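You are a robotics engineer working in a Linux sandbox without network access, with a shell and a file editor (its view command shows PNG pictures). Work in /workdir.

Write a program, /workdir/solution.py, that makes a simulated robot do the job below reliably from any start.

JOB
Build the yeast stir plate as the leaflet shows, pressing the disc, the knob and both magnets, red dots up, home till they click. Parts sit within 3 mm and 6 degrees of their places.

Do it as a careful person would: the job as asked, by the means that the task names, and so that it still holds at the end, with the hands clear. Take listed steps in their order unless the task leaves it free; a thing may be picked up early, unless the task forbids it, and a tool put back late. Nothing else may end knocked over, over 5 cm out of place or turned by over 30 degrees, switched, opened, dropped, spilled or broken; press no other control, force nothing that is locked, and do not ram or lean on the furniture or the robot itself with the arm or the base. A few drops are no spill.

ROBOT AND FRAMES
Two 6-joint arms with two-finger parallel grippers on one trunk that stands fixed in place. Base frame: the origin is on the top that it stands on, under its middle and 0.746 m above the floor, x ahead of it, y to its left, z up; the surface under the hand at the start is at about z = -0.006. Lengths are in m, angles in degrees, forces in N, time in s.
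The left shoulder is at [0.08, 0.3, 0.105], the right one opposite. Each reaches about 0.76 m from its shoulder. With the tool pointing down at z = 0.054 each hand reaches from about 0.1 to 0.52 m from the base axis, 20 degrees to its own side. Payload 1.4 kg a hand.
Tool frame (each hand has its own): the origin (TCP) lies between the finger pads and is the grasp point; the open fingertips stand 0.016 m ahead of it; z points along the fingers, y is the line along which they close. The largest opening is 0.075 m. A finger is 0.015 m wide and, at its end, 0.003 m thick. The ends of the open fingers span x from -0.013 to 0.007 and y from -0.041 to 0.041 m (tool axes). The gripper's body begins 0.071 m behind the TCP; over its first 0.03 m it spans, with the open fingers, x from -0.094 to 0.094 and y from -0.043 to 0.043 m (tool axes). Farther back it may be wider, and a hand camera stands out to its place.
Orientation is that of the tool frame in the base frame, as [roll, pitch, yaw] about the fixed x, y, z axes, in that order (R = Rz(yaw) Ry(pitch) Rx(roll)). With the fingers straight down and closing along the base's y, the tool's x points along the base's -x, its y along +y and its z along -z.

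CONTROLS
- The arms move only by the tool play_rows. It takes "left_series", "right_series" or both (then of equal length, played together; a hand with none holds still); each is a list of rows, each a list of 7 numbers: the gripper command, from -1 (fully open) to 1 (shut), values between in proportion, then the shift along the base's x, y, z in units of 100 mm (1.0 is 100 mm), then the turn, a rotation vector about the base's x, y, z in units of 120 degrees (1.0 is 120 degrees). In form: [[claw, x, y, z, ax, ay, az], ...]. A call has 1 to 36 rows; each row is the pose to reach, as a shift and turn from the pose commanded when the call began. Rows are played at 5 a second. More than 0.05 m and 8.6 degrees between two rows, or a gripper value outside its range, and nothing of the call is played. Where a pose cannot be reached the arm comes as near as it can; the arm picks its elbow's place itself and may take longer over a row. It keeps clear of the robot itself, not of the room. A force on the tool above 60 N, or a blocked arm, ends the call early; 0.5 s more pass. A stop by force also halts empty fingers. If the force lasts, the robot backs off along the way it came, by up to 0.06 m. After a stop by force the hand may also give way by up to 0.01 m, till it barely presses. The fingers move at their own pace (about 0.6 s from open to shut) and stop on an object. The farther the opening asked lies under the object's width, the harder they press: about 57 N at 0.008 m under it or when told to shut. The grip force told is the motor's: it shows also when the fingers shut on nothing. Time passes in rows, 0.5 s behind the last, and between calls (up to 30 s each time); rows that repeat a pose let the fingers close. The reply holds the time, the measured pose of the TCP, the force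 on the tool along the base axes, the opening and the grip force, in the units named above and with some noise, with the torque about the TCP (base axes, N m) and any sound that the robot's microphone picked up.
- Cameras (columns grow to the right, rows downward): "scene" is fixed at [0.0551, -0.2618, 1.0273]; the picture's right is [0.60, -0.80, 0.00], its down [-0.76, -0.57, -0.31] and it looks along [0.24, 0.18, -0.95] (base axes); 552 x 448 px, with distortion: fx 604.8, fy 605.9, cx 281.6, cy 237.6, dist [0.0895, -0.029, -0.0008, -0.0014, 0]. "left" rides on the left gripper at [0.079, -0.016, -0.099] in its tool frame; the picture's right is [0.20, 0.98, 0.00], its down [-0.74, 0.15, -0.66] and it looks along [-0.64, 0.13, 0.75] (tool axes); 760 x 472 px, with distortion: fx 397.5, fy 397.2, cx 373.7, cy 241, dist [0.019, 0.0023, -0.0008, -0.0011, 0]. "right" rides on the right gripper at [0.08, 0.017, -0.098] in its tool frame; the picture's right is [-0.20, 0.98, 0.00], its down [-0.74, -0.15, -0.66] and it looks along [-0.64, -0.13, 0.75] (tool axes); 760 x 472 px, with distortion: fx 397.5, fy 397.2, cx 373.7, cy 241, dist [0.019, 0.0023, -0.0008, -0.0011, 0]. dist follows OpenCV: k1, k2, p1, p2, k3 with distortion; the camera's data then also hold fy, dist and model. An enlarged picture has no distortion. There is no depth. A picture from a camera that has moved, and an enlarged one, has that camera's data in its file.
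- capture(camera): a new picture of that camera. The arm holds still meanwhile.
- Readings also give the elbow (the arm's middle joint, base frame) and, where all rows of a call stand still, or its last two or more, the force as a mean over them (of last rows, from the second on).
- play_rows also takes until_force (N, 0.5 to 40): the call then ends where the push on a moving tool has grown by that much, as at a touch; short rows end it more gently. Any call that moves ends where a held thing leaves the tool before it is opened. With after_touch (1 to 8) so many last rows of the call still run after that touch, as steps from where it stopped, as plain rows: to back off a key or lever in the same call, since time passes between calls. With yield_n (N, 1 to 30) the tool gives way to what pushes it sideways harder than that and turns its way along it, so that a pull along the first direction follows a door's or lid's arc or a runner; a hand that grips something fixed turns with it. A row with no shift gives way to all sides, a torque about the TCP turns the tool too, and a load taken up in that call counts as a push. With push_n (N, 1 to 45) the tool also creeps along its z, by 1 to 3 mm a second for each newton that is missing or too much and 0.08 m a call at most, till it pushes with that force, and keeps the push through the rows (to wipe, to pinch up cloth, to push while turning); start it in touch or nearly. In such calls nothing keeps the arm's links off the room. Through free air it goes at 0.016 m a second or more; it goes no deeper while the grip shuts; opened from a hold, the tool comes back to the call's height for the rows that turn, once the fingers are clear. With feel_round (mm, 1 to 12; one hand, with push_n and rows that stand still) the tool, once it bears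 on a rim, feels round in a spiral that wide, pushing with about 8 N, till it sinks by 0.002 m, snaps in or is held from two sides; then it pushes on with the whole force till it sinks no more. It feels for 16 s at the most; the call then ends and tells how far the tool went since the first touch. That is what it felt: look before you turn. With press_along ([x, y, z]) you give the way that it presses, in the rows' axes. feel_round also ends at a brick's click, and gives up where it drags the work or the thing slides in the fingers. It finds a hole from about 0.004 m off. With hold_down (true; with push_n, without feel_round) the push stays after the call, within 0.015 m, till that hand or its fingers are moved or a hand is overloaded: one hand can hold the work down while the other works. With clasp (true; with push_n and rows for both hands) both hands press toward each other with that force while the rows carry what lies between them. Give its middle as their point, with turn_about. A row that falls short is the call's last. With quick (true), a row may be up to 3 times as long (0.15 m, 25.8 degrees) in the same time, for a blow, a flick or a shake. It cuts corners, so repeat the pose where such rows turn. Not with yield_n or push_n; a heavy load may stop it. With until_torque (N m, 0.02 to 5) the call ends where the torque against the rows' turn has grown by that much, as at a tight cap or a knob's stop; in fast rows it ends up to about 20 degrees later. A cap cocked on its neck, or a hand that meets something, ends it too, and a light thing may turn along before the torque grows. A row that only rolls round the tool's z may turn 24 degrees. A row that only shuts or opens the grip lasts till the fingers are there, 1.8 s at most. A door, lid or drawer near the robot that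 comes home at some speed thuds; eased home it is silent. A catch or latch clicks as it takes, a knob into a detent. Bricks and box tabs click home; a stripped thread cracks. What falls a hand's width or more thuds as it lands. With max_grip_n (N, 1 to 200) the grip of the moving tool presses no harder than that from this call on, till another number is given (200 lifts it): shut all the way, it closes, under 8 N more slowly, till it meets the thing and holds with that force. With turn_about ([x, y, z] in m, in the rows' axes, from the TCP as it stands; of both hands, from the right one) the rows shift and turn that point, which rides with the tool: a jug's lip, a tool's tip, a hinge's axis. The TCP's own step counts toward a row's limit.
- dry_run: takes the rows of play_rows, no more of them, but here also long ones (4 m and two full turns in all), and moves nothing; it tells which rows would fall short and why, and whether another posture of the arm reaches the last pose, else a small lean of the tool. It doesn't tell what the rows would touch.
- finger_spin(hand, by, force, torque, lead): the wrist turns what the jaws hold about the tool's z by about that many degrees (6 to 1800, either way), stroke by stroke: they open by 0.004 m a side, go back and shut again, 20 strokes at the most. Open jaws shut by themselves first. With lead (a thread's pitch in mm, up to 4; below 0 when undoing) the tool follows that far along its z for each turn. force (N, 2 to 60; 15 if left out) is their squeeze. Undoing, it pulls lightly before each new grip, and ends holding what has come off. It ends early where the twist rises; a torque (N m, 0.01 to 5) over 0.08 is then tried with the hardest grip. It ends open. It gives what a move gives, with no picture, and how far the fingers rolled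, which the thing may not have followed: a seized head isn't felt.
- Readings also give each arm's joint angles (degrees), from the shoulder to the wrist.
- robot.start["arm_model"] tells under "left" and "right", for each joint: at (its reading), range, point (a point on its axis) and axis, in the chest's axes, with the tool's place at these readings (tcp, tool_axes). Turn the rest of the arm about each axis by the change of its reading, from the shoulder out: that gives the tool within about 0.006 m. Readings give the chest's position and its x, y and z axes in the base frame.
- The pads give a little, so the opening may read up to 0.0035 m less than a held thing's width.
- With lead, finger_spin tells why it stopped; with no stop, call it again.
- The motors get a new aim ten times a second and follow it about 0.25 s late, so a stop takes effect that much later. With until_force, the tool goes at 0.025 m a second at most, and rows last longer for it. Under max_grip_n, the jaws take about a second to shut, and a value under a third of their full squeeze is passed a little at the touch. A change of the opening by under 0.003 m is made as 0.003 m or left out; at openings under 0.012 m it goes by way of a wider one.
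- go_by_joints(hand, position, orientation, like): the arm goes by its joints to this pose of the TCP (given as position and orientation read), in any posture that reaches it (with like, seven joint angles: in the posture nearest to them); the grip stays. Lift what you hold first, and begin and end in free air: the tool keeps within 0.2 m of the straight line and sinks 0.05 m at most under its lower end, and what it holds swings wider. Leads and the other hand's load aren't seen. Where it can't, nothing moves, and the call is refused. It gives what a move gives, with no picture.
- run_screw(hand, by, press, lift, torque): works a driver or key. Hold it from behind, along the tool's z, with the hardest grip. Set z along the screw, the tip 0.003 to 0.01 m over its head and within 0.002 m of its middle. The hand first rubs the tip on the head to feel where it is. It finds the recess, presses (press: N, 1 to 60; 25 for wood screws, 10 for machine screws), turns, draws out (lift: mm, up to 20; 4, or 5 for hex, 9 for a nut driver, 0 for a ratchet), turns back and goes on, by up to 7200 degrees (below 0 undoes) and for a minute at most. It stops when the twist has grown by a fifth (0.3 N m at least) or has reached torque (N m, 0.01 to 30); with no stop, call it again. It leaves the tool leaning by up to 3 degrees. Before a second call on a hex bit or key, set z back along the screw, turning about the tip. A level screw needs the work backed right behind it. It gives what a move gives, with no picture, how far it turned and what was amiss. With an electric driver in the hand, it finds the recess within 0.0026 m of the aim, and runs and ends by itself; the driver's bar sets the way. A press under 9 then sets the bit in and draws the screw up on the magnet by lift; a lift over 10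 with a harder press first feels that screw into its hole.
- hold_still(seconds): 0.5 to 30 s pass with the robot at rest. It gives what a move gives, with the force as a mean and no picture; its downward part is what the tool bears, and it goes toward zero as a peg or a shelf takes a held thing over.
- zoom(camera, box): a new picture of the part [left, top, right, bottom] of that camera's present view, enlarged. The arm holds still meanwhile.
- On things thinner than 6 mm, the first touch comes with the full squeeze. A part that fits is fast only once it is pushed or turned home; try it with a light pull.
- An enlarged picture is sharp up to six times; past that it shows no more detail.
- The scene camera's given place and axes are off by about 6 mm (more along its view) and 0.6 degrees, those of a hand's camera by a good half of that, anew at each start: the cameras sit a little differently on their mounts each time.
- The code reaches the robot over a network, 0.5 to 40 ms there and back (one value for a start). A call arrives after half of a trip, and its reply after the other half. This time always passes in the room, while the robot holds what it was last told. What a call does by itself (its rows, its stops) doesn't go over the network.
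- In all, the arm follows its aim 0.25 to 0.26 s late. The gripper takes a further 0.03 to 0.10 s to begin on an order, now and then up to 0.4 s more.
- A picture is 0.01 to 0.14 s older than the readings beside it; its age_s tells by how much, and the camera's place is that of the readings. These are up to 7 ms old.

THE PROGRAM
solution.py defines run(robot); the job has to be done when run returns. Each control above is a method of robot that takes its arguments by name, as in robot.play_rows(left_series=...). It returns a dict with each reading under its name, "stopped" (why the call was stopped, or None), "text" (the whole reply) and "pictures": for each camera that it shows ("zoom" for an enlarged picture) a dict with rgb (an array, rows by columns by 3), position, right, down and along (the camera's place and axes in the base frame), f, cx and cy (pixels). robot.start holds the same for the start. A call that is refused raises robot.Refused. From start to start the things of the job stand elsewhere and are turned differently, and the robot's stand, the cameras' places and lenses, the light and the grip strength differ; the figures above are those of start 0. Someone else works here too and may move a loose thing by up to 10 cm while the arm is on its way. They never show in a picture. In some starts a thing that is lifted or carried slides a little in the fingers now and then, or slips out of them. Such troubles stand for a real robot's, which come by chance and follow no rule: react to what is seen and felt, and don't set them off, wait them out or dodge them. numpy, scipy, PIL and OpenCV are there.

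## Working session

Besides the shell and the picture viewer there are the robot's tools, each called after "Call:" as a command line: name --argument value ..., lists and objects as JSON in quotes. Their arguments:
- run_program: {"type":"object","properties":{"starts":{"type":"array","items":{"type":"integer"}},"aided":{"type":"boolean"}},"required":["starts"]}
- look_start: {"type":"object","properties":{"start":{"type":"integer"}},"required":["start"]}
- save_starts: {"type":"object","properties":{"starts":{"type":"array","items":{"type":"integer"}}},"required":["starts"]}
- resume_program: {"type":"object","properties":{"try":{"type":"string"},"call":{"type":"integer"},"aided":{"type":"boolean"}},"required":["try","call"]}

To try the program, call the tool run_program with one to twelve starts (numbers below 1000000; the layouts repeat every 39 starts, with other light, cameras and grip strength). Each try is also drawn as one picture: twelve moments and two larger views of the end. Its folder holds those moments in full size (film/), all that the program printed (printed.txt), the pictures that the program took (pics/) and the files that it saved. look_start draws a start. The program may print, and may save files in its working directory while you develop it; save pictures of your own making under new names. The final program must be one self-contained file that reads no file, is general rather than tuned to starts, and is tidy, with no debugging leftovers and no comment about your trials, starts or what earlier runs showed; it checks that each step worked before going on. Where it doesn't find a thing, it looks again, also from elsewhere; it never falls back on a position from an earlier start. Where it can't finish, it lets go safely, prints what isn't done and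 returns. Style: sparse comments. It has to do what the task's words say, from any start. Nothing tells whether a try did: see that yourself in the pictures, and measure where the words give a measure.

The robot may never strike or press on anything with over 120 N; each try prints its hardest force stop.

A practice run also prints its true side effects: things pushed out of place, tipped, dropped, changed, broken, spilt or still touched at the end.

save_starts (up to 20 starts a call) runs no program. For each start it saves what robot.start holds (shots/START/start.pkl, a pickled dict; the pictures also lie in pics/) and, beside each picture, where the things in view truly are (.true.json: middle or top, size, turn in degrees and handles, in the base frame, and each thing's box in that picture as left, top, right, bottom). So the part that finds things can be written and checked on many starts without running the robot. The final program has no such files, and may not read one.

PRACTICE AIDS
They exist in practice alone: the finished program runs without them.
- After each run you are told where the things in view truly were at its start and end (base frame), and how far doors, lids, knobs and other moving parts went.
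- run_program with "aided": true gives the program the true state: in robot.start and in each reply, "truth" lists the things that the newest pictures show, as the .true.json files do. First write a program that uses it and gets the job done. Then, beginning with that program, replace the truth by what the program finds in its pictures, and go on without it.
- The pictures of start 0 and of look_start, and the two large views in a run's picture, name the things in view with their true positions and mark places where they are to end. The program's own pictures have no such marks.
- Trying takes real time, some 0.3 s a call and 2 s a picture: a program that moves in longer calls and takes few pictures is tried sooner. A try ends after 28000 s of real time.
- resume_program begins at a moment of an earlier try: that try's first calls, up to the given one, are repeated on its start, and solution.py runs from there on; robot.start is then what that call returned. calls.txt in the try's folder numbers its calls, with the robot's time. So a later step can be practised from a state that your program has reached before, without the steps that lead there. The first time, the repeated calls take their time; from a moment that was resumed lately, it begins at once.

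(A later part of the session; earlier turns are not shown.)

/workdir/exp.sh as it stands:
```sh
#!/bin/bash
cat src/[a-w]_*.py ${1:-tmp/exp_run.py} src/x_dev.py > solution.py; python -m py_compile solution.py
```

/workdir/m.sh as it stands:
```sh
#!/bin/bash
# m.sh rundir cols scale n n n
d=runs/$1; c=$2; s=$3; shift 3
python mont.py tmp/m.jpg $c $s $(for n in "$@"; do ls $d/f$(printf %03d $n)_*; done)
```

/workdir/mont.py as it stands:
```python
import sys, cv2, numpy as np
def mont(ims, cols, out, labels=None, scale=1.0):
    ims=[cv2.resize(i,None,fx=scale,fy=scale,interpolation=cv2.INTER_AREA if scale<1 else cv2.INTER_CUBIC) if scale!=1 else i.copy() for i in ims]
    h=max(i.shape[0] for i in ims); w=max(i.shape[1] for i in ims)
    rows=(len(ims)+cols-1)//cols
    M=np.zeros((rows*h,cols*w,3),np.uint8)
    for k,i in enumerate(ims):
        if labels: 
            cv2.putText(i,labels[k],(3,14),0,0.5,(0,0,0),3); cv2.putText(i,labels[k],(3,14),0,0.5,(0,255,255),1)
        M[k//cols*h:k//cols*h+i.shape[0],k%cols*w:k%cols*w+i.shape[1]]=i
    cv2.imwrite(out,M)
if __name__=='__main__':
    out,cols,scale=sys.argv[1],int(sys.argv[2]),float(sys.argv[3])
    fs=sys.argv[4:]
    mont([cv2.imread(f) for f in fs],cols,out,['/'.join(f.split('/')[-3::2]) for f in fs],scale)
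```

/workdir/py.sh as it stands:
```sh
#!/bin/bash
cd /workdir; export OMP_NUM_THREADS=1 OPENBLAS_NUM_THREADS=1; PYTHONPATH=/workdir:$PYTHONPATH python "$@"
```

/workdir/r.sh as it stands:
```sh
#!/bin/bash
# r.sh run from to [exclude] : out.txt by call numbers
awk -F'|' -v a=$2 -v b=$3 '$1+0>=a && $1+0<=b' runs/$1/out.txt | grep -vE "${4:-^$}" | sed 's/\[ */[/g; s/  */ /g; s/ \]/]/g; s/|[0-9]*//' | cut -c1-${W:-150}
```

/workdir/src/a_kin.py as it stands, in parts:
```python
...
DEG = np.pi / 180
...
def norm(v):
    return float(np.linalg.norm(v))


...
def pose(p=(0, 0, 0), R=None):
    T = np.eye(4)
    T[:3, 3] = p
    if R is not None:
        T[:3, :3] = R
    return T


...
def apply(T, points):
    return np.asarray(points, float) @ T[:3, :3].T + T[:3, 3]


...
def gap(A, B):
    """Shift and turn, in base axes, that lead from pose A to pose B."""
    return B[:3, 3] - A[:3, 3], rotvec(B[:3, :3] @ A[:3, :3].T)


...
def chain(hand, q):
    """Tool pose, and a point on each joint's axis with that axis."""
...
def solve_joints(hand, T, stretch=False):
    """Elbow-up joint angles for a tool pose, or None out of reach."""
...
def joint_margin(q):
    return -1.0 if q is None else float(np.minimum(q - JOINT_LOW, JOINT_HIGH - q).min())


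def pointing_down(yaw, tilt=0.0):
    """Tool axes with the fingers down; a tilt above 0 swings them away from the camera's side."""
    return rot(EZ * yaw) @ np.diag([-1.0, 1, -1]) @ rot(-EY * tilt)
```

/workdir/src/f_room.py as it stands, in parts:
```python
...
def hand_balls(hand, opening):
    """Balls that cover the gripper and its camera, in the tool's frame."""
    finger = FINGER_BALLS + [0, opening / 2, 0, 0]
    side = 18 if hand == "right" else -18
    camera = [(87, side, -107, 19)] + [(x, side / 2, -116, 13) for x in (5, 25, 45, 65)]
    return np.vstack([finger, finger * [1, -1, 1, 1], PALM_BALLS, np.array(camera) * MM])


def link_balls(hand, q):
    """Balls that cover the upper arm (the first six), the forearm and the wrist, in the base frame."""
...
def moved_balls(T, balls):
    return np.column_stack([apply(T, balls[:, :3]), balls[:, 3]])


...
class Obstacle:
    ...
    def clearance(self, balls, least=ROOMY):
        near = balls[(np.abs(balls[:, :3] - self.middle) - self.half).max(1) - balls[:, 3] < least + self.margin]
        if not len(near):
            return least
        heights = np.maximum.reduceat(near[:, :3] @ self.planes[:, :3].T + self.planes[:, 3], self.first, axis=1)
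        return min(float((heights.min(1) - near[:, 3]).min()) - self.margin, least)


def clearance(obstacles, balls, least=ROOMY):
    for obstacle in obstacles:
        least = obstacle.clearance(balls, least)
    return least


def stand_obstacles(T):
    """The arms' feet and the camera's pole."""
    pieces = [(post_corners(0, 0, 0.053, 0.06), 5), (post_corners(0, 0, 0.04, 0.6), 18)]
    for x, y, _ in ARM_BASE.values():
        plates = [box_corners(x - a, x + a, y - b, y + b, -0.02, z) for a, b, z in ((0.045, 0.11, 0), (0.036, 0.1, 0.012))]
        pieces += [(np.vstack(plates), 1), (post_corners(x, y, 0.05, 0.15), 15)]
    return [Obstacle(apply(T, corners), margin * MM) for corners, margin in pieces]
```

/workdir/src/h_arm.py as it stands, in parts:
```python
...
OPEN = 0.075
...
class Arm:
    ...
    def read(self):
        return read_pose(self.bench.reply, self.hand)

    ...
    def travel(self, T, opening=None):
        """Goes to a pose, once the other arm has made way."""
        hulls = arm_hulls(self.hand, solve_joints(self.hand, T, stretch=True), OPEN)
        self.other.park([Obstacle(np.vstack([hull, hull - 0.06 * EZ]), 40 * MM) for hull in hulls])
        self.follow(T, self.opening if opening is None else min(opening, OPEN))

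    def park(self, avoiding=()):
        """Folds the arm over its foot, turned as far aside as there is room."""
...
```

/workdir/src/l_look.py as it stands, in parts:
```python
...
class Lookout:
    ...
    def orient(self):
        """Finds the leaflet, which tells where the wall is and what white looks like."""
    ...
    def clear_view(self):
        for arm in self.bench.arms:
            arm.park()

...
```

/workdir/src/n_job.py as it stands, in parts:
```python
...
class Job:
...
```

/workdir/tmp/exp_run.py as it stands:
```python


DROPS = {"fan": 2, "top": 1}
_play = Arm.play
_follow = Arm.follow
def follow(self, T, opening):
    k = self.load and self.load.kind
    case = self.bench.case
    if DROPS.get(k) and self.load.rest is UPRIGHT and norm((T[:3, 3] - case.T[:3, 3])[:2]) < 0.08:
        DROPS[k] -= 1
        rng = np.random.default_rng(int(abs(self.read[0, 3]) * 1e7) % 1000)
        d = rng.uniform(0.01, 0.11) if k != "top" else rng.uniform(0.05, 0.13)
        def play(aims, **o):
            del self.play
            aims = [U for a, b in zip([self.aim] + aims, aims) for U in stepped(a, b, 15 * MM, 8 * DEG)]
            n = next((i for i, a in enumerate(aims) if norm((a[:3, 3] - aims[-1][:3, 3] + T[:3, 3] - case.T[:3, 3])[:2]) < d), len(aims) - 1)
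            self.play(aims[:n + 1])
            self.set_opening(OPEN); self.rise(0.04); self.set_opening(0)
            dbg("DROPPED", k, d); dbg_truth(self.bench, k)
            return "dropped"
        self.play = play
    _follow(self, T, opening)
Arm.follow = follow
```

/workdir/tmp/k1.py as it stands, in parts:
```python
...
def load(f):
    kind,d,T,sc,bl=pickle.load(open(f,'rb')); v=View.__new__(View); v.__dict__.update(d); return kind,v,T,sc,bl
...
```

Call:
run_program --starts '[40,43,44,46,47,48,50,51,52,53]' --aided true

```text
start 40: the program ran to its end; ended at 543 s after 524 calls; force stops 0; side effects: none; picture: runs/037_start40/film.png
truly, at the start (base frame, m): stir plate case middle [0.284, -0.153, 0.017], turned -71.0 degrees; speed board middle [0.296, 0.041, 0.016], turned -96.0 degrees; fan middle [0.184, 0.002, 0.004], turned -22.0 degrees; stir plate top middle [0.434, -0.43, 0.002], turned 99.0 degrees; magnet disc middle [0.408, 0.11, -0.002], turned 103.0 degrees; magnet middle [0.429, -0.246, -0.002], turned 72.0 degrees; magnet middle [0.316, 0.168, -0.002], turned -145.0 degrees; speed knob middle [0.32, -0.362, 0.002], turned 84.0 degrees; slotted block middle [0.296, 0.041, 0.0], turned -96.0 degrees; leaflet middle [0.633, -0.005, 0.128], turned -82.0 degrees; dried wort tub middle [0.605, 0.632, 0.072], turned -84.0 degrees
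truly, at the end (base frame, m): stir plate case middle [0.284, -0.153, 0.017], turned -71.0 degrees; speed board middle [0.353, -0.13, 0.016], turned -72.0 degrees; fan middle [0.308, -0.144, 0.014], turned 19.0 degrees; stir plate top middle [0.308, -0.144, 0.046], turned 109.0 degrees; magnet disc middle [0.308, -0.144, 0.026], turned 110.0 degrees; magnet middle [0.313, -0.158, 0.034], turned 110.0 degrees; speed knob middle [0.221, -0.174, 0.032], turned -4.0 degrees; slotted block middle [0.296, 0.041, 0.0], turned -96.0 degrees
The stir plate is built.

start 43: the program ran to its end; ended at 460 s after 334 calls; force stops 0; side effects: none; picture: runs/037_start43/film.png
truly, at the start (base frame, m): stir plate case middle [0.282, -0.18, 0.019], turned 35.0 degrees; speed board middle [0.372, 0.045, 0.018], turned -96.0 degrees; fan middle [0.454, -0.047, 0.006], turned -112.0 degrees; stir plate top middle [0.375, -0.409, 0.005], turned 31.0 degrees; magnet disc middle [0.245, 0.153, 0.001], turned 1.0 degrees; magnet middle [0.474, 0.108, 0.001], turned -32.0 degrees; speed knob middle [0.434, -0.164, 0.004], turned 118.0 degrees; slotted block middle [0.372, 0.045, 0.003], turned -96.0 degrees; leaflet middle [0.621, -0.111, 0.118], turned -88.0 degrees
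truly, at the end (base frame, m): stir plate case middle [0.282, -0.18, 0.019], turned 35.0 degrees; fan middle [0.454, -0.047, 0.006], turned -112.0 degrees; stir plate top middle [0.375, -0.409, 0.005], turned 31.0 degrees; magnet disc middle [0.245, 0.153, 0.001], turned 1.0 degrees; magnet middle [0.301, -0.048, 0.001], turned -10.0 degrees; speed knob middle [0.434, -0.164, 0.004], turned 118.0 degrees; slotted block middle [0.371, 0.045, 0.003], turned -96.0 degrees
Not done: board, fan, disc, magnet, magnet, top, knob still to be put in (no grip reaches the board).

start 44: the program ran to its end; ended at 605 s after 525 calls; force stops 0; side effects: none; picture: runs/037_start44/film.png
truly, at the start (base frame, m): stir plate case middle [0.28, -0.171, 0.022], turned 71.0 degrees; speed board middle [0.422, -0.084, 0.021], turned -84.0 degrees; fan middle [0.371, 0.203, 0.01], turned 97.0 degrees; stir plate top middle [0.312, -0.447, 0.008], turned -92.0 degrees; magnet disc middle [0.248, 0.108, 0.004], turned -104.0 degrees; magnet middle [0.288, -0.022, 0.004], turned 86.0 degrees; magnet middle [0.169, 0.044, 0.004], turned 148.0 degrees; speed knob middle [0.426, -0.453, 0.007], turned -99.0 degrees; slotted block middle [0.422, -0.084, 0.006], turned -84.0 degrees; leaflet middle [0.611, -0.081, 0.137], turned -98.0 degrees; dried wort tub middle [0.717, 0.506, 0.07], turned -92.0 degrees
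truly, at the end (base frame, m): stir plate case middle [0.28, -0.171, 0.022], turned 71.0 degrees; speed board middle [0.216, -0.148, 0.021], turned -109.0 degrees; fan middle [0.258, -0.164, 0.019], turned 161.0 degrees; stir plate top middle [0.312, -0.447, 0.008], turned -92.0 degrees; magnet disc middle [0.258, -0.164, 0.031], turned -109.0 degrees; magnet middle [0.263, -0.151, 0.038], turned 68.0 degrees; magnet middle [0.143, 0.102, 0.004], turned -2.0 degrees; speed knob middle [0.426, -0.453, 0.007], turned -99.0 degrees; slotted block middle [0.422, -0.084, 0.006], turned -84.0 degrees
Not done: magnet, top, knob still to be put in (the magnet is not where it was).

start 46: the program ran to its end; ended at 692 s after 643 calls; force stops 0; side effects: none; picture: runs/037_start46/film.png
truly, at the start (base frame, m): stir plate case middle [0.287, 0.04, 0.025], turned 87.0 degrees; speed board middle [0.287, 0.214, 0.024], turned -57.0 degrees; fan middle [0.384, 0.33, 0.011], turned 158.0 degrees; stir plate top middle [0.497, -0.321, 0.01], turned 10.0 degrees; magnet disc middle [0.235, 0.348, 0.006], turned -170.0 degrees; magnet middle [0.11, 0.054, 0.005], turned 74.0 degrees; magnet middle [0.348, 0.253, 0.005], turned 113.0 degrees; speed knob middle [0.391, -0.071, 0.009], turned 143.0 degrees; slotted block middle [0.287, 0.214, 0.008], turned -57.0 degrees; leaflet middle [0.628, 0.094, 0.131], turned -72.0 degrees
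truly, at the end (base frame, m): stir plate case middle [0.288, 0.04, 0.025], turned 87.0 degrees; stir plate top middle [0.264, 0.042, 0.054], turned 87.0 degrees; magnet disc middle [0.263, 0.041, 0.034], turned 87.0 degrees; speed knob middle [0.355, 0.037, 0.04], turned -170.0 degrees; slotted block middle [0.287, 0.214, 0.008], turned -57.0 degrees
The stir plate is built.

start 47: the program ran to its end; ended at 625 s after 619 calls; force stops 0; side effects: none; picture: runs/037_start47/film.png
truly, at the start (base frame, m): stir plate case middle [0.441, 0.363, 0.022], turned 45.0 degrees; speed board middle [0.606, 0.175, 0.021], turned -164.0 degrees; fan middle [0.624, 0.427, 0.008], turned -103.0 degrees; stir plate top middle [0.223, 0.167, 0.006], turned 166.0 degrees; magnet disc middle [0.437, 0.106, 0.002], turned -130.0 degrees; magnet middle [0.574, 0.231, 0.002], turned 53.0 degrees; magnet middle [0.526, 0.191, 0.002], turned -139.0 degrees; speed knob middle [0.392, 0.182, 0.006], turned -151.0 degrees; slotted block middle [0.606, 0.175, 0.004], turned -164.0 degrees; leaflet middle [0.559, -0.108, 0.128], turned -143.0 degrees
truly, at the end (base frame, m): stir plate case middle [0.441, 0.363, 0.022], turned 45.0 degrees; fan middle [0.423, 0.382, 0.018], turned 135.0 degrees; stir plate top middle [0.423, 0.381, 0.052], turned 135.0 degrees; magnet disc middle [0.423, 0.382, 0.031], turned -135.0 degrees; speed knob middle [0.49, 0.314, 0.037], turned -105.0 degrees; leaflet middle [0.559, -0.108, 0.128], turned -143.0 degrees
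The stir plate is built.

start 48: the program ran to its end; ended at 705 s after 664 calls; force stops 0; side effects: none; picture: runs/037_start48/film.png
truly, at the start (base frame, m): stir plate case middle [0.442, -0.117, 0.02], turned -59.0 degrees; speed board middle [0.267, -0.164, 0.019], turned -58.0 degrees; fan middle [0.293, 0.008, 0.007], turned -44.0 degrees; stir plate top middle [0.454, -0.377, 0.006], turned -25.0 degrees; magnet disc middle [0.202, 0.05, 0.002], turned 147.0 degrees; magnet middle [0.166, -0.028, 0.002], turned 178.0 degrees; magnet middle [0.324, 0.1, 0.002], turned 76.0 degrees; speed knob middle [0.593, -0.252, 0.005], turned -26.0 degrees; slotted block middle [0.267, -0.164, 0.004], turned -58.0 degrees; leaflet middle [0.552, 0.093, 0.131], turned -36.0 degrees
truly, at the end (base frame, m): stir plate case middle [0.403, -0.128, 0.02], turned -79.0 degrees; speed board middle [0.468, -0.115, 0.019], turned 101.0 degrees; fan middle [0.426, -0.123, 0.017], turned -169.0 degrees; stir plate top middle [0.426, -0.124, 0.046], turned -169.0 degrees; speed knob middle [0.342, -0.14, 0.033], turned 33.0 degrees; slotted block middle [0.267, -0.164, 0.004], turned -59.0 degrees; leaflet middle [0.552, 0.093, 0.131], turned -36.0 degrees
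The stir plate is built.

start 50: the program ran to its end; ended at 635 s after 610 calls; force stops 0; side effects: none; picture: runs/037_start50/film.png
truly, at the start (base frame, m): stir plate case middle [0.267, -0.107, 0.02], turned 99.0 degrees; speed board middle [0.376, 0.058, 0.019], turned -60.0 degrees; fan middle [0.263, 0.184, 0.007], turned -1.0 degrees; stir plate top middle [0.395, -0.315, 0.005], turned 67.0 degrees; magnet disc middle [0.461, -0.112, 0.001], turned 49.0 degrees; magnet middle [0.287, 0.003, 0.0], turned 9.0 degrees; magnet middle [0.444, 0.095, 0.0], turned 14.0 degrees; speed knob middle [0.321, -0.469, 0.004], turned 108.0 degrees; slotted block middle [0.376, 0.058, 0.003], turned -60.0 degrees; leaflet middle [0.644, -0.121, 0.133], turned -88.0 degrees; dried wort tub middle [0.622, 0.62, 0.069], turned -84.0 degrees
truly, at the end (base frame, m): stir plate case middle [0.268, -0.107, 0.02], turned 99.0 degrees; speed board middle [0.195, -0.118, 0.019], turned -81.0 degrees; stir plate top middle [0.243, -0.111, 0.05], turned 99.0 degrees; magnet disc middle [0.243, -0.11, 0.029], turned -81.0 degrees; magnet middle [0.245, -0.125, 0.037], turned 9.0 degrees; speed knob middle [0.335, -0.096, 0.035], turned -125.0 degrees; slotted block middle [0.376, 0.058, 0.003], turned -60.0 degrees
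The stir plate is built.

start 51: the program ran to its end; ended at 636 s after 593 calls; force stops 0; side effects: none; picture: runs/037_start51/film.png
truly, at the start (base frame, m): stir plate case middle [0.303, -0.135, 0.018], turned -73.0 degrees; speed board middle [0.421, -0.021, 0.017], turned -69.0 degrees; fan middle [0.141, 0.203, 0.005], turned 15.0 degrees; stir plate top middle [0.411, -0.307, 0.003], turned -23.0 degrees; magnet disc middle [0.396, 0.168, -0.001], turned -161.0 degrees; magnet middle [0.33, 0.141, -0.001], turned -104.0 degrees; magnet middle [0.386, 0.067, -0.001], turned 88.0 degrees; speed knob middle [0.313, -0.499, 0.003], turned 92.0 degrees; slotted block middle [0.421, -0.021, 0.001], turned -69.0 degrees; leaflet middle [0.622, 0.034, 0.131], turned -82.0 degrees; dried wort tub middle [0.578, 0.643, 0.067], turned -79.0 degrees
truly, at the end (base frame, m): stir plate case middle [0.303, -0.135, 0.018], turned -73.0 degrees; stir plate top middle [0.327, -0.128, 0.048], turned -162.0 degrees; speed knob middle [0.237, -0.156, 0.034], turned 14.0 degrees; dried wort tub middle [0.578, 0.643, 0.067], turned -79.0 degrees
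The stir plate is built.

start 52: the program ran to its end; ended at 638 s after 607 calls; force stops 0; side effects: none; picture: runs/037_start52/film.png
truly, at the start (base frame, m): stir plate case middle [0.421, -0.159, 0.021], turned 108.0 degrees; speed board middle [0.33, -0.011, 0.02], turned -3.0 degrees; fan middle [0.132, -0.063, 0.008], turned 18.0 degrees; stir plate top middle [0.705, -0.027, 0.006], turned 137.0 degrees; magnet disc middle [0.248, -0.193, 0.003], turned 142.0 degrees; magnet middle [0.238, 0.127, 0.002], turned 70.0 degrees; magnet middle [0.42, 0.049, 0.002], turned 117.0 degrees; speed knob middle [0.521, -0.036, 0.006], turned 100.0 degrees; leaflet middle [0.59, 0.277, 0.134], turned -7.0 degrees; slotted block middle [0.33, -0.011, 0.004], turned -3.0 degrees
truly, at the end (base frame, m): stir plate case middle [0.422, -0.158, 0.021], turned 108.0 degrees; speed board middle [0.357, -0.178, 0.02], turned 108.0 degrees; fan middle [0.4, -0.165, 0.017], turned 17.0 degrees; stir plate top middle [0.4, -0.166, 0.048], turned -162.0 degrees; magnet disc middle [0.4, -0.165, 0.029], turned 108.0 degrees; magnet middle [0.396, -0.152, 0.036], turned 18.0 degrees; speed knob middle [0.482, -0.139, 0.035], turned 131.0 degrees; slotted block middle [0.33, -0.012, 0.004], turned -3.0 degrees; leaflet middle [0.589, 0.278, 0.134], turned -7.0 degrees
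The stir plate is built.

start 53: the program ran to its end; ended at 571 s after 508 calls; force stops 0; side effects: none; picture: runs/037_start53/film.png
truly, at the start (base frame, m): stir plate case middle [0.169, -0.1, 0.019], turned -74.0 degrees; speed board middle [0.366, -0.083, 0.018], turned -117.0 degrees; fan middle [0.157, 0.057, 0.006], turned -149.0 degrees; stir plate top middle [0.242, -0.333, 0.004], turned -12.0 degrees; magnet disc middle [0.369, 0.082, 0.0], turned -70.0 degrees; magnet middle [0.457, -0.042, 0.0], turned 95.0 degrees; magnet middle [0.277, 0.135, 0.0], turned -15.0 degrees; leaflet middle [0.577, -0.25, 0.131], turned -110.0 degrees; slotted block middle [0.366, -0.083, 0.002], turned -117.0 degrees; dried wort tub middle [0.797, 0.409, 0.065], turned -104.0 degrees
truly, at the end (base frame, m): stir plate case middle [0.169, -0.1, 0.019], turned -74.0 degrees; stir plate top middle [0.192, -0.094, 0.047], turned 16.0 degrees; speed knob middle [0.106, -0.118, 0.033], turned -29.0 degrees; slotted block middle [0.366, -0.083, 0.002], turned -117.0 degrees; leaflet middle [0.577, -0.25, 0.131], turned -110.0 degrees
The stir plate is built.
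```

```bash
cd /workdir && cat > t.sh <<'E'
#!/bin/bash
# t.sh run : troubles only
for r in "$@"; do for d in runs/${r}_start*; do echo -n "== ${d#runs/} snaps $(grep -c 'heard: snap' $d/out.txt): "; grep -E "DROPPED|FALLEN|SETBACK|REPLAN|Error|END|TEXT" $d/out.txt | grep -v "heard: snap'\]" | sed 's/|[0-9]*//; s/  */ /g; s/is not where it was/?/; s/hand out of reach, approached as far as the arm can/OOR/; s/ the / /g; s/SETBACK/SB/; s/REPLAN/RP/' | cut -c1-${C:-90} | tr '\n' ';' | cut -c1-${N:-900}; echo; done; done
E
chmod +x t.sh; ./t.sh 037; W=150 ./r.sh 037_start43 30 130 "arrived|fit f.* (case|fan|knob|disc|top|magnet)|register|magnet f|low " | head -50
```

```text
== 037_start40 snaps 4: 524 END cpu 44.895;

== 037_start43 snaps 0: 91 SB board is not in its seat;109 FALLEN board 0.56 230.858 21.665 28.3;144 SB board is not to be found;162 FALLEN board 0.629 270.291 21.505 31.563;197 SB board is not to be found;215 FALLEN board 0.518 287.756 51.371 43.945;250 SB board is not to be found;268 FALLEN board 0.659 215.309 9.116 13.367;268 SB no grip reaches board;280 SB no grip reaches board;291 SB no grip reaches board;302 SB no grip reaches board;313 SB no grip reaches board;334 END cpu 414.009;

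== 037_start44 snaps 2: 236 SB magnet ?;251 TEXT ["left OOR: row 10 (row 10: arm would meet robot's body; short by 0.021 m and 0.0;254 RP magnet ?;259 RP magnet ?;263 TEXT ["left OOR: row 13 (row 13: arm would meet robot's body; short by 0.021 m and 0.0;266 SB magnet ?;392 TEXT ["left OOR: row 10 (row 10: arm would meet robot's body; short by 0.021 m and 0.0;395 SB magnet ?;410 TEXT ["left OOR: row 10 (row 10: arm would meet robot's body; short by 0.021 m and 0.0;413 SB magnet ?;428 TEXT ["left OOR: row 10 (row 10: arm would meet robot's body; short by 0.02 m and 0.0 ;431 SB magnet ?;446 TEXT ["left OOR: row 10 (row 10: arm would meet robot's body; short by 0.019 m and 0.0;449 SB magnet ?;464 TEXT ["left OOR: row 10 (row 10: arm would meet robot's body; short by 0.021 m and 0.0;467 SB magnet ?;482 TEXT ["left OOR: row 10 (row 10: arm would meet robot's body; short by 0.017 m and 0.0;485 SB magnet ?;500 TEXT ["l

== 037_start46 snaps 4: 162 SB disc ?;643 END cpu 52.156;

== 037_start47 snaps 4: 619 END cpu 49.344;

== 037_start48 snaps 4: 664 END cpu 51.688;

== 037_start50 snaps 4: 610 END cpu 49.955;

== 037_start51 snaps 4: 410 SB case ?;593 END cpu 55.988;

== 037_start52 snaps 4: 607 END cpu 49.618;

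== 037_start53 snaps 4: 335 RP magnet ?;508 END cpu 52.206;

31 state s=0.964 z=-6.4 case(-10,-3,-0) top(-10,-1,-0) fan(-7,-4,-0) block(-6,-2,-0) board(-6,-2,180) disc(-5,-2,-1) knob(-7,-6,-0) magnet(-7,-1,-4) m
33 state s=0.966 z=-7.0 case(-9,-3,-0) top(-9,-2,-0) fan(-6,-4,-0) block(-5,-2,-0) board(-5,-2,180) disc(-4,-2,-1) knob(-6,-6,0) magnet(-6,-1,-4) magn
35 fit f031 block 0.68 n143 1.0
35 state s=0.966 z=-6.0 case(-9,-4,-0) top(-9,-3,-0) fan(-7,-4,-0) block(-6,-3,-0) board(-6,-3,180) disc(-5,-2,-1) knob(-7,-6,-0) magnet(-7,-2,-4) mag
37 fingers right 0.752 [0.17 0.2 -0.55]
37 FIT board right 1.577 12.0
39 fit f034 block 0.86 n290 0.769
39 pick board [-2.16 0.58 0.85] [0. 0. -0.11]
42 fit f035 block 0.85 n295 0.639
42 pick board [-2.56 -0.66 1.67] [-0. -0. -0.13]
58 width 0.7 1.545 [-0.03 -0.4 -3.32]
59 held f036 board 0.90 n78 [-2.7 0.09 -1.43] [-0.86 -0.28 -0.43]
63 held f037 board 0.90 n100 [0.07 -0.12 -0.03] [0.47 -1.18 0.2]
68 held f039 board 0.86 n99 [0.15 0.39 -0.12] [0.03 0.19 -0.01]
68 line [0.1 -0.15 -22.06] [0.1 -0.12 0.08]
68 TRUTH board(0.8,46.5 z25.9 yaw-180 tilt1)
84 lowered [-0.55 0.18 1.75] [0.3 0.8 7.7]
91 SEATED board [-0.06 0.09 0.46] [-0.89 -0.62 1.95] False
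91 TRUTH board(0.5,47.9 z6.2 yaw-180 tilt3)
91 fit f042 board 0.55 n80 0.678
91 SETBACK the board is not in its seat
103 fit f044 block 0.87 n185 0.0
103 state s=0.966 z=-4.3 case(-8,-5,-0) top(-9,-5,-0) fan(-7,-5,-0) block(-6,-3,-0) board:- disc(-6,-3,-0) knob(-7,-6,0) magnet(-7,-3,-6) magnet(-6,-6
109 FALLEN board 0.56 230.858 21.665 28.3
109 fit f048 board 0.54 n108 0.333
119 fit f050 block 0.86 n182 0.0
119 state s=0.966 z=-4.3 case(-8,-5,-0) top(-9,-5,-0) fan(-7,-5,-0) block(-6,-3,-0) board:- disc(-6,-3,-0) knob(-7,-6,0) magnet(-7,-3,-7) magnet(-6,-5
121 state s=0.966 z=-4.3 case(-8,-5,-0) top(-9,-5,-0) fan(-7,-5,-0) block(-6,-3,-0) board:- disc(-6,-3,-0) knob(-7,-6,0) magnet(-7,-3,-7) magnet(-6,-5
123 state s=0.967 z=-4.4 case(-8,-5,-0) top(-9,-5,-0) fan(-7,-5,-0) block(-6,-3,-0) board:- disc(-6,-3,-0) knob(-7,-6,0) magnet(-7,-3,-7) magnet(-6,-5
125 fit f058 block 0.85 n177 0.0
125 state s=0.968 z=-4.7 case(-8,-5,-0) top(-8,-6,-0) fan(-6,-5,-0) block(-6,-3,-0) board:- disc(-5,-3,-0) knob(-6,-6,-0) magnet(-6,-4,-7) magnet(-5,-
127 state s=0.968 z=-4.9 case(-7,-5,-0) top(-8,-6,-0) fan(-6,-6,-0) block(-5,-3,-1) board:- disc(-4,-2,-1) knob(-6,-7,-0) magnet(-6,-4,-7) magnet(-5,-
129 state s=0.970 z=-5.0 case(-7,-5,-0) top(-8,-6,-0) fan(-5,-5,-0) block(-5,-3,-1) board:- disc(-4,-1,-1) knob(-5,-6,0) magnet(-6,-3,-6) magnet(-5,-5
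```

```bash
cd /workdir && W=170 ./r.sh 037_start44 196 268 "fit f.* (case|fan|knob|disc|top|block)|register|low |state" | head -70; ./m.sh 037_start43 3 0.8 39 42 48
```

```text
196 held f065 disc 0.96 n149 [-0.03 -0.25 0.57] [-0.03 -0.23 -0.01]
196 line [-0.81 -0.04 -7.41] [-0.37 0.28 -0.16]
196 TRUTH disc(0.8,-1.4 z36.8 yaw-180 tilt0)
210 held f067 disc 0.94 n146 [-0.45 0.28 -0.22] [-0.04 -0.17 0.17]
210 line [0.05 -0.23 -8.09] [-0.29 0.19 0.12]
210 TRUTH disc(0.4,-0.4 z37.8 yaw-180 tilt1)
219 TEXT ['heard: snap']
222 lowered [0. 0.3 -1.11] [-0.6 -0.1 7.9]
229 SEATED disc [0.23 -0.04 -0.21] [0.01 -0.29 -0.22] True
229 TRUTH disc(0.4,-0.4 z28.4 yaw-180 tilt0)
230 arrived right [0.61 1.9 -0.81] [-0.02 0.24 0.18]
231 arrived left [1.46 0.7 0.85] [-0.24 -0.13 0.23]
232 magnet f071 [0.17 0.04] k 15 0.57 rival 0.34 lying 0.57 up 0.39
232 fit f072 magnet 0.94 n129 [0.56 1.03 1.25] [0.03 -0.01 -1.08]
232 fit f073 magnet 0.64 n87 [-2.67 -3.57 -6.06] [-0.02 -0.04 0.]
232 transfer magnet 4 25 1.286
232 CARRY magnet left 1.724 [0.22 0.05 -0.]
233 arrived left [-0.57 1.1 -0.21] [0.19 -0.22 -0.36]
234 magnet f074 [0.17 0.05] k 7 0.49 rival 0.46 lying 0.49 up 0.25
234 fit f075 magnet 0.23 n21 [-0.99 -1.3 -1.7] [-0.01 -0.04 -5.35]
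234 fit f076 magnet 0.23 n22 [-1.76 -3.44 -1.09] [-0. -0.01 -5.6]
234 fit f077 magnet 0.25 n32 [-0.3 -5.23 -2.37] [0.01 -0. 12.05]
235 magnet f078 [0.17 0.05] k 7 0.43 rival 0.41 lying 0.43 up 0.24
235 fit f079 magnet 0.17 n19 [0.78 -0.09 0.87] [0.01 0.02 -2.86]
235 fit f080 magnet 0.17 n12 [0.8 0.4 0.75] [0.02 0.05 0.06]
235 fit f081 magnet 0.13 n17 [-1.17 0.83 -0.21] [0.01 -0.01 -10.05]
236 SETBACK the magnet is not where it was
239 arrived left [-0.22 -0.17 -0.89] [0. -0.04 -0.32]
248 magnet f088 [0.29 -0.02] k 8 0.96 rival 0.81 lying 0.96 up 0.32
248 magnet f089 [0.14 0.11] k 18 0.92 rival 0.83 lying 0.92 up 0.32
249 arrived left [-0.28 -0.32 -0.6] [-0.06 -0.15 0.35]
250 magnet f090 [0.14 0.1] k 18 0.56 rival 0.31 lying 0.56 up 0.34
250 fit f091 magnet 0.93 n128 [-0.28 2.03 2.34] [0.19 0.01 -1.74]
250 transfer magnet 2 25 1.706
250 CARRY magnet left 4.278 [0.17 0.09 -0.]
251 TEXT ["left hand out of reach, approached as far as the arm can: row 10 (row 10: the arm would meet the robot's body; short by 0.021 m and 0.0 degrees)"]
251 arrived left [0.63 0.24 52.51] [0.34 -0.07 -0.21]
252 magnet f092 [0.14 0.1] k 18 0.06 rival -0.06 lying 0.06 up 0.00
252 fit f093 magnet 0.00 n0 [0. 0. 0.] [0. 0. 0.]
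253 magnet f094 [0.14 0.1] k 18 0.06 rival -0.06 lying 0.06 up 0.00
253 fit f095 magnet 0.00 n0 [0. 0. 0.] [0. 0. 0.]
254 magnet f098 [0.29 -0.02] k 10 0.94 rival 0.75 lying 0.94 up 0.34
254 magnet f101 [0.13 0.] k 6 0.70 rival 0.54 lying 0.70 up 0.39
254 REPLAN the magnet is not where it was
255 arrived left [-0.33 -0.5 -2.36] [0.38 -0.39 -0.1]
256 arrived right [-0.12 1.09 0.22] [0.08 0.06 -0.]
257 magnet f102 [0.13 0.] k 6 0.03 rival -0.03 lying 0.03 up 0.00
258 magnet f103 [0.13 0.] k 6 0.03 rival -0.03 lying 0.03 up 0.00
259 magnet f104 [0.14 0.12] k 14 0.86 rival 0.64 lying 0.86 up 0.37
259 REPLAN the magnet is not where it was
260 arrived right [-1.31 1.14 -0.85] [0.17 0.22 0.06]
261 arrived left [-1.88 -0.41 0.04] [-0.24 0.15 0.38]
262 magnet f105 [0.13 0.12] k 18 0.57 rival 0.45 lying 0.57 up 0.38
262 fit f106 magnet 0.93 n126 [-0.05 1.68 1.42] [0.11 -0. -2.11]
262 fit f107 magnet 0.28 n21 [-2.18 -1.27 -0.41] [0. 0. 7.76]
262 fit f108 magnet 0.37 n50 [-0.66 -0.93 -2.35] [-0.04 -0.06 0.]
262 fit f109 magnet 0.22 n17 [0.15 -0.11 0.58] [-0.06 0.05 0.]
262 transfer magnet 2 25 1.884
262 CARRY magnet left 4.261 [0.2 0.08 -0.]
263 TEXT ["left hand out of reach, approached as far as the arm can: row 13 (row 13: the arm would meet the robot's body; short by 0.021 m and 0.0 degrees)"]
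263 arrived left [0.6 0.56 51.21] [-0.1 0.07 0.28]
264 magnet f110 [0.14 0.1] k 18 0.06 rival -0.06 lying 0.06 up 0.00
264 fit f111 magnet 0.00 n0 [0. 0. 0.] [0. 0. 0.]
265 magnet f112 [0.14 0.1] k 18 0.06 rival -0.06 lying 0.06 up 0.00
265 fit f113 magnet 0.00 n0 [0. 0. 0.] [0. 0. 0.]
266 magnet f116 [0.29 -0.02] k 9 0.94 rival 0.68 lying 0.94 up 0.34
266 SETBACK the magnet is not where it was
```

View /workdir/tmp/m.jpg

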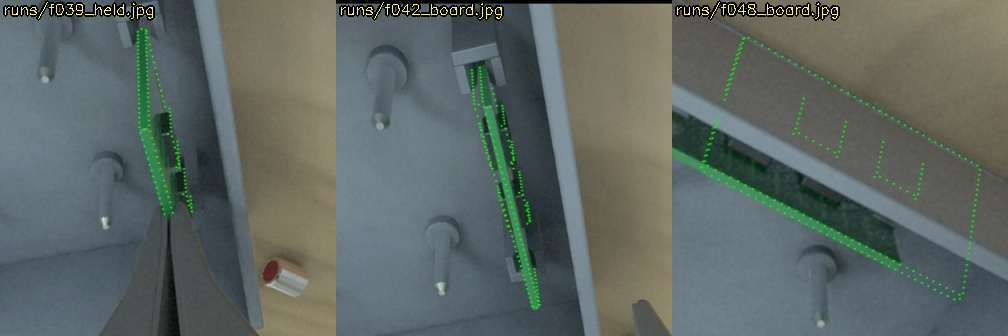

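```bash
cd /workdir && cat > tmp/exp_dry.py <<'E'


def work(self):
    b = self.bench
    self.lookout.orient()
    self.lookout.clear_view()
    rng = np.random.default_rng(int(b.arms[0].read[0, 3] * 1e6) % 1000)
    out = []
    for arm in b.arms:
        sg = 1 if arm.hand == "left" else -1
        arm.travel(pose((0.3, sg * 0.12, 0.16), pointing_down(-sg * 0.6)))
        n = 0
        while n < 230:
            T = pose((rng.uniform(0.05, 0.25), sg * rng.uniform(-0.12, 0.26), rng.uniform(0.0, 0.16)), pointing_down(rng.uniform(-3.2, 3.2), rng.uniform(-0.5, 0.8)))
            q = solve_joints(arm.hand, T)
            if joint_margin(q) < 3 * DEG: continue
            n += 1
            s, t = gap(arm.aim, T)
            r = b.robot.dry_run(**{arm.hand + "_series": [[-1, *(s * 10).tolist(), *(t / 120 / DEG).tolist()]]})
            out.append((arm.hand, T, q, r["text"]))
        arm.park()
    pickle.dump(out, open("dry.pkl", "wb"))
Job.work = work
E
./exp.sh tmp/exp_dry.py
```

```text
(no output)
```

Call:
run_program --starts '[44,41]' --aided true

```text
start 44: the program ran to its end; ended at 39 s after 469 calls; force stops 0; side effects: none; picture: runs/038_start44/film.png
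truly, at the start (base frame, m): stir plate case middle [0.28, -0.171, 0.022], turned 71.0 degrees; speed board middle [0.422, -0.084, 0.021], turned -84.0 degrees; fan middle [0.371, 0.203, 0.01], turned 97.0 degrees; stir plate top middle [0.312, -0.447, 0.008], turned -92.0 degrees; magnet disc middle [0.248, 0.108, 0.004], turned -104.0 degrees; magnet middle [0.288, -0.022, 0.004], turned 86.0 degrees; magnet middle [0.169, 0.044, 0.004], turned 148.0 degrees; speed knob middle [0.426, -0.453, 0.007], turned -99.0 degrees; slotted block middle [0.422, -0.084, 0.006], turned -84.0 degrees; leaflet middle [0.611, -0.081, 0.137], turned -98.0 degrees; dried wort tub middle [0.717, 0.506, 0.07], turned -92.0 degrees
truly, at the end (base frame, m): stir plate case middle [0.28, -0.171, 0.022], turned 71.0 degrees; speed board middle [0.422, -0.084, 0.021], turned -84.0 degrees; fan middle [0.371, 0.203, 0.01], turned 97.0 degrees; stir plate top middle [0.312, -0.447, 0.008], turned -92.0 degrees; magnet disc middle [0.248, 0.108, 0.004], turned -104.0 degrees; magnet middle [0.288, -0.022, 0.004], turned 86.0 degrees; magnet middle [0.169, 0.044, 0.004], turned 148.0 degrees; speed knob middle [0.426, -0.453, 0.007], turned -99.0 degrees; slotted block middle [0.422, -0.084, 0.006], turned -84.0 degrees

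start 41: the program ran to its end; ended at 33 s after 469 calls; force stops 0; side effects: none; picture: runs/038_start41/film.png
truly, at the start (base frame, m): stir plate case middle [0.228, -0.035, 0.018], turned 138.0 degrees; speed board middle [0.409, 0.071, 0.017], turned -87.0 degrees; fan middle [0.427, -0.13, 0.005], turned 1.0 degrees; stir plate top middle [0.197, -0.263, 0.004], turned -174.0 degrees; magnet disc middle [0.183, 0.168, 0.0], turned 77.0 degrees; magnet middle [0.115, 0.2, 0.0], turned -170.0 degrees; magnet middle [0.312, 0.22, 0.0], turned -87.0 degrees; speed knob middle [0.399, -0.285, 0.003], turned 144.0 degrees; slotted block middle [0.409, 0.071, 0.002], turned -87.0 degrees; leaflet middle [0.64, 0.009, 0.122], turned -90.0 degrees
truly, at the end (base frame, m): stir plate case middle [0.228, -0.035, 0.018], turned 138.0 degrees; speed board middle [0.409, 0.071, 0.017], turned -87.0 degrees; fan middle [0.427, -0.13, 0.005], turned 1.0 degrees; stir plate top middle [0.197, -0.263, 0.004], turned -174.0 degrees; magnet disc middle [0.183, 0.168, 0.0], turned 77.0 degrees; magnet middle [0.115, 0.2, 0.0], turned -170.0 degrees; magnet middle [0.312, 0.22, 0.0], turned -87.0 degrees; speed knob middle [0.399, -0.285, 0.003], turned 144.0 degrees; slotted block middle [0.409, 0.071, 0.002], turned -87.0 degrees
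```

```bash
cd /workdir && cat > tmp/d2.py <<'E'
from dev import *
from collections import Counter
for s in (44,41):
    D=pickle.load(open(f'runs/038_start{s}/dry.pkl','rb'))
    print(Counter(re.sub(r'[\d.]+','#',d[3].replace('left','X').replace('right','X'))[:150] for d in D).most_common(7))
    rows=[]
    for h,T,q,t in D:
        L=link_balls(h,q); H=moved_balls(T,hand_balls(h,OPEN))
        dl=np.linalg.norm(L[:,:2],axis=1); dh=np.linalg.norm(H[:,:2],axis=1)-H[:,3]
        rows.append(("robot's body" in t, 'short' in t and "robot's body" not in t, dl.min(), dh[:-5].min(), dh[-5:].min(), L[dl.argmin(),2]))
    R=np.array(rows); ok=(R[:,2]>0.11)&(R[:,3]>0.06)&(R[:,4]>0.06)
    print('mine ok',ok.sum(),'refused among',R[ok,0].sum()); print((R[ok&(R[:,0]>0)][:,2:]*1000).round()[:25].tolist())
E
./py.sh tmp/d2.py
```

```text
[('every row is in reach', 363), ("X hand would fall short: row # (row #: the arm would meet the robot's body; short by # m and # degrees; no clear posture reaches the last pose from he", 94), ("X hand would fall short: row # (row #: the arm would meet the robot's body; short by # m and # degrees; another posture of the arm reaches the last po", 2), ('X hand would fall short: row # (row #: joint # at its end (# is at the shoulder); short by # m and # degrees; no clear posture reaches the last pose f', 1)]
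mine ok 313 refused among 49.0
[[276.0, 182.0, 116.0, 154.0], [166.0, 125.0, 227.0, 205.0], [270.0, 187.0, 267.0, 193.0], [298.0, 253.0, 155.0, 210.0], [142.0, 148.0, 213.0, 152.0], [135.0, 147.0, 215.0, 137.0], [240.0, 124.0, 238.0, 318.0], [228.0, 169.0, 223.0, 238.0], [306.0, 218.0, 329.0, 146.0], [229.0, 165.0, 212.0, 181.0], [192.0, 179.0, 215.0, 213.0], [289.0, 257.0, 219.0, 355.0], [251.0, 149.0, 260.0, 317.0], [198.0, 140.0, 81.0, 231.0], [216.0, 164.0, 246.0, 191.0], [272.0, 193.0, 264.0, 193.0], [265.0, 200.0, 270.0, 298.0], [286.0, 184.0, 289.0, 272.0], [193.0, 173.0, 257.0, 210.0], [129.0, 130.0, 208.0, 156.0], [247.0, 268.0, 326.0, 291.0], [170.0, 135.0, 245.0, 253.0], [235.0, 151.0, 240.0, 333.0], [135.0, 117.0, 189.0, 186.0], [135.0, 107.0, 191.0, 233.0]]
[('every row is in reach', 363), ("X hand would fall short: row # (row #: the arm would meet the robot's body; short by # m and # degrees; no clear posture reaches the last pose from he", 94), ("X hand would fall short: row # (row #: the arm would meet the robot's body; short by # m and # degrees; another posture of the arm reaches the last po", 2), ('X hand would fall short: row # (row #: joint # at its end (# is at the shoulder); short by # m and # degrees; no clear posture reaches the last pose f', 1)]
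mine ok 313 refused among 49.0
[[276.0, 182.0, 116.0, 154.0], [166.0, 125.0, 227.0, 205.0], [270.0, 187.0, 267.0, 193.0], [298.0, 253.0, 155.0, 210.0], [142.0, 148.0, 213.0, 152.0], [135.0, 147.0, 215.0, 137.0], [240.0, 124.0, 238.0, 318.0], [228.0, 169.0, 223.0, 238.0], [306.0, 218.0, 329.0, 146.0], [229.0, 165.0, 212.0, 181.0], [192.0, 179.0, 215.0, 213.0], [289.0, 257.0, 219.0, 355.0], [251.0, 149.0, 260.0, 317.0], [198.0, 140.0, 81.0, 231.0], [216.0, 164.0, 246.0, 191.0], [272.0, 193.0, 264.0, 193.0], [265.0, 200.0, 270.0, 298.0], [286.0, 184.0, 289.0, 272.0], [193.0, 173.0, 257.0, 210.0], [129.0, 130.0, 208.0, 156.0], [247.0, 268.0, 326.0, 291.0], [170.0, 135.0, 245.0, 253.0], [235.0, 151.0, 240.0, 333.0], [135.0, 117.0, 189.0, 186.0], [135.0, 107.0, 191.0, 233.0]]
```

```bash
cd /workdir && cat > tmp/d2.py <<'E'
from dev import *
D=pickle.load(open(f'runs/038_start44/dry.pkl','rb'))
y=np.array(["robot's body" in d[3] for d in D])
P=[];mine=[]
obs=stand_obstacles(np.eye(4))
for h,T,q,t in D:
    pts=chain(h,q)[1]; m=np.array([1,1 if h=='left' else -1,1])
    P.append(np.array([pts[2],pts[3],pts[4],T[:3,3],apply(T,(0,0,-.1)),apply(T,(.08,0,-.1)),apply(T,(-.044,0,-.06))])*m)
    L=link_balls(h,q); B=np.vstack([L,moved_balls(T,hand_balls(h,.03))])
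    apart=cdist(B[-16:,:3],B[:10,:3])-B[-16:,3:]-B[:10,3]
    mine.append(min(clearance(obs,B[3:]),apart.min()-.005,np.linalg.norm(L[:,:2],axis=1).min()-.11))
P=np.array(P);mine=np.array(mine)
print('mine ok',(mine>0).sum(),'refused',y[mine>0].sum(),'mine bad',(mine<=0).sum(),'refused',y[mine<=0].sum())
for i in np.flatnonzero(y&(mine>0)): print(round(mine[i]*1000),(P[i,:4]*1000).round().astype(int).tolist(),re.search(r'short by [\d.]+',D[i][3]).group()[9:])
pickle.dump((P,y,mine),open('tmp/P.pkl','wb'))
E
./py.sh tmp/d2.py
```

```text
mine ok 268 refused 8 mine bad 192 refused 88
21 [[29, 400, 338], [102, 166, 278], [102, 166, 204], [137, 183, 37]] 0.011
7 [[-84, 323, 310], [165, 283, 305], [173, 282, 231], [175, 241, 64]] 0.009
28 [[18, 390, 340], [122, 166, 289], [122, 166, 215], [83, 155, 48]] 0.022
16 [[3, 382, 340], [141, 183, 268], [138, 187, 194], [59, 158, 44]] 0.046
4 [[24, 404, 335], [96, 195, 214], [111, 152, 155], [168, 100, 2]] 0.035
0 [[-19, 407, 320], [130, 204, 302], [129, 205, 228], [131, 206, 56]] 0.011
0 [[36, 399, 339], [88, 183, 220], [91, 172, 147], [191, 154, 8]] 0.025
16 [[52, 394, 343], [72, 150, 281], [72, 150, 207], [116, 153, 40]] 0.006
```

```bash
cd /workdir && cat > tmp/d3.py <<'E'
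from dev import *
P,y,mine=pickle.load(open('tmp/P.pkl','rb'))
t=np.linspace(0,1,9)[None,:,None]
tool=P[:,2:3]+t*(P[:,3:4]-P[:,2:3]); fore=P[:,0:1]+t*(P[:,2:3]-P[:,0:1])
def model(v):
    x0,w,z1,r1,r2,r3,r4=v
    def box(p): return np.linalg.norm(np.stack([np.maximum(p[...,0]-x0,0),np.maximum(np.abs(p[...,1])-w,0),np.maximum(p[...,2]-z1,0)],-1),axis=-1).min(1)
    return np.minimum.reduce([box(tool)-r1, box(fore)-r4, np.linalg.norm(tool-[0.07,0.3,0.105],axis=2).min(1)-r2])
def loss(v):
    m=model(v)*np.where(y,-1,1); return np.minimum(np.logaddexp(0,-m/0.003),4).sum()
r=optimize.differential_evolution(loss,[(-.05,.15),(0,.35),(0,.6),(0,.2),(0,.2),(0,.1),(0,.2)],seed=0,maxiter=150,tol=1e-3)
m=model(r.x); print(r.x*1000,r.fun,'missed',(y&(m>0)).sum(),'false',(~y&(m<0)).sum())
for i in np.flatnonzero(y==(m>0)): print(y[i],round(m[i]*1000),round(mine[i]*1000),(P[i,[2,3,5]]*1000).round().astype(int).tolist())
E
./py.sh tmp/d3.py
```

```text
[-10.95   0.   128.92  83.5  134.09  55.53 121.65] 124.15719916712257 missed 23 false 22
True 1 21 [[102, 166, 204], [137, 183, 37], [211, 221, 134]]
False -2 -70 [[29, -76, 215], [115, -91, 67], [-11, -70, 81]]
True 22 -77 [[31, -12, 289], [76, -75, 135], [2, 28, 157]]
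False -10 7 [[182, 108, 194], [114, 193, 60], [94, 217, 184]]
True 24 -31 [[113, 229, 287], [119, 145, 137], [110, 271, 153]]
True 5 -26 [[127, 205, 211], [168, 166, 48], [80, 250, 86]]
False -24 -6 [[128, 190, 202], [103, 204, 33], [25, 248, 125]]
False 0 -42 [[69, -17, 314], [69, -20, 142], [65, 84, 216]]
False -15 -1 [[236, 195, 246], [171, 237, 92], [122, 268, 207]]
True 21 -64 [[40, -67, 312], [71, -64, 143], [158, -54, 236]]
False -13 -52 [[147, -41, 240], [57, -18, 95], [13, -7, 214]]
False -1 -51 [[97, -58, 233], [53, -51, 66], [171, -68, 113]]
True 9 -30 [[91, 47, 231], [81, 1, 66], [107, 118, 111]]
False -44 10 [[175, 233, 289], [138, 243, 122], [58, 266, 219]]
False -3 6 [[185, 224, 276], [181, 231, 104], [136, 319, 185]]
False -5 -57 [[54, 53, 209], [147, 68, 65], [191, 75, 186]]
False -39 -64 [[48, 56, 144], [120, 135, 9], [142, 160, 133]]
True 33 -49 [[115, 69, 186], [104, 67, 14], [9, 46, 97]]
False 0 5 [[220, 166, 206], [185, 248, 59], [166, 292, 178]]
False -8 3 [[108, 209, 300], [87, 178, 133], [153, 275, 184]]
False -18 -9 [[75, 133, 274], [80, 184, 110], [88, 259, 214]]
True 14 -56 [[77, 34, 247], [82, 33, 75], [182, 19, 154]]
False -29 -9 [[75, 221, 247], [156, 224, 95], [29, 219, 114]]
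True 0 -45 [[29, 111, 162], [82, 76, 2], [138, 39, 110]]
True 7 -16 [[88, 243, 300], [132, 178, 147], [62, 283, 167]]
False -39 -45 [[65, -1, 162], [160, -30, 22], [198, -41, 143]]
True 0 -45 [[-13, 102, 208], [67, 170, 72], [93, 192, 195]]
True 2 -76 [[30, -15, 245], [83, -79, 94], [2, 18, 111]]
False -2 -13 [[162, -50, 260], [56, -45, 125], [23, -44, 248]]
True 48 -2 [[128, 151, 209], [147, 109, 43], [98, 218, 89]]
True 10 28 [[122, 166, 215], [83, 155, 48], [5, 131, 146]]
True 15 -11 [[170, 4, 167], [70, 56, 38], [45, 69, 163]]
False -26 -7 [[152, 203, 251], [130, 213, 81], [47, 250, 171]]
False 0 -51 [[59, 46, 269], [54, 52, 98], [-9, 129, 179]]
True 0 -106 [[4, 1, 275], [82, -31, 125], [-36, 17, 141]]
False -7 -13 [[91, 253, 308], [94, 184, 150], [89, 308, 179]]
True 28 4 [[111, 152, 155], [168, 100, 2], [74, 185, 24]]
True 8 -55 [[107, 72, 186], [61, 57, 21], [-13, 34, 123]]
False -4 -5 [[-2, 207, 208], [77, 150, 66], [111, 126, 187]]
False -2 30 [[193, 191, 267], [147, 192, 101], [68, 195, 202]]
True 1 -31 [[204, 204, 173], [155, 229, 11], [90, 262, 116]]
True 24 -48 [[72, -46, 240], [132, -92, 85], [32, -16, 108]]
True 3 -16 [[151, 271, 262], [158, 181, 116], [162, 133, 234]]
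True 3 0 [[91, 172, 147], [191, 154, 8], [229, 148, 131]]
True 17 16 [[72, 150, 207], [116, 153, 40], [196, 158, 140]]
```

```bash
cd /workdir && ./m.sh 035_start10 4 0.6 131 132 134 135 136 138 143 155;  W=170 ./r.sh 035_start10 470 520 "fit f.* (case|fan|knob|disc|top|block)|register|low |magnet|arrived" | cut -c1-220| head; grep state runs/035_start10/out.txt | sed -n '9,12p' | cut -c1-200
```

```text
487 REPLAN 
504 REPLAN 
520 width 10.6 12.167 [1.14 0.95 0.23]
35|66   state s=1.017 z=-5.2 case(4,-0,-0) top(4,-1,0) fan(2,4,-0) block(3,1,-0) board(3,1,180) disc(3,2,-0) knob(6,-4,-0) magnet(3,1,9) magnet(4,1,1)
179|250   state s=1.016 z=-3.0 case(3,-1,0) top(4,-2,0) fan(5,0,0) block(2,0,-0) board(3,-1,-179) disc(2,1,-0) knob(6,-4,0) magnet(3,0,9) magnet(4,-0,2)
241|371   state s=1.015 z=-2.1 case(3,-2,-0) top(5,-2,0) fan:- block(3,-0,-0) board(4,-1,-179) disc(3,0,-0) knob@343,-522 magnet(3,-3,9) magnet(4,-1,2)
243|374   state s=1.015 z=-2.1 case(3,-2,-0) top(5,-2,0) fan:- block(3,-0,-0) board(4,-1,-179) disc(3,0,-0) knob@343,-522 magnet(3,-3,9) magnet(4,-1,2)
```

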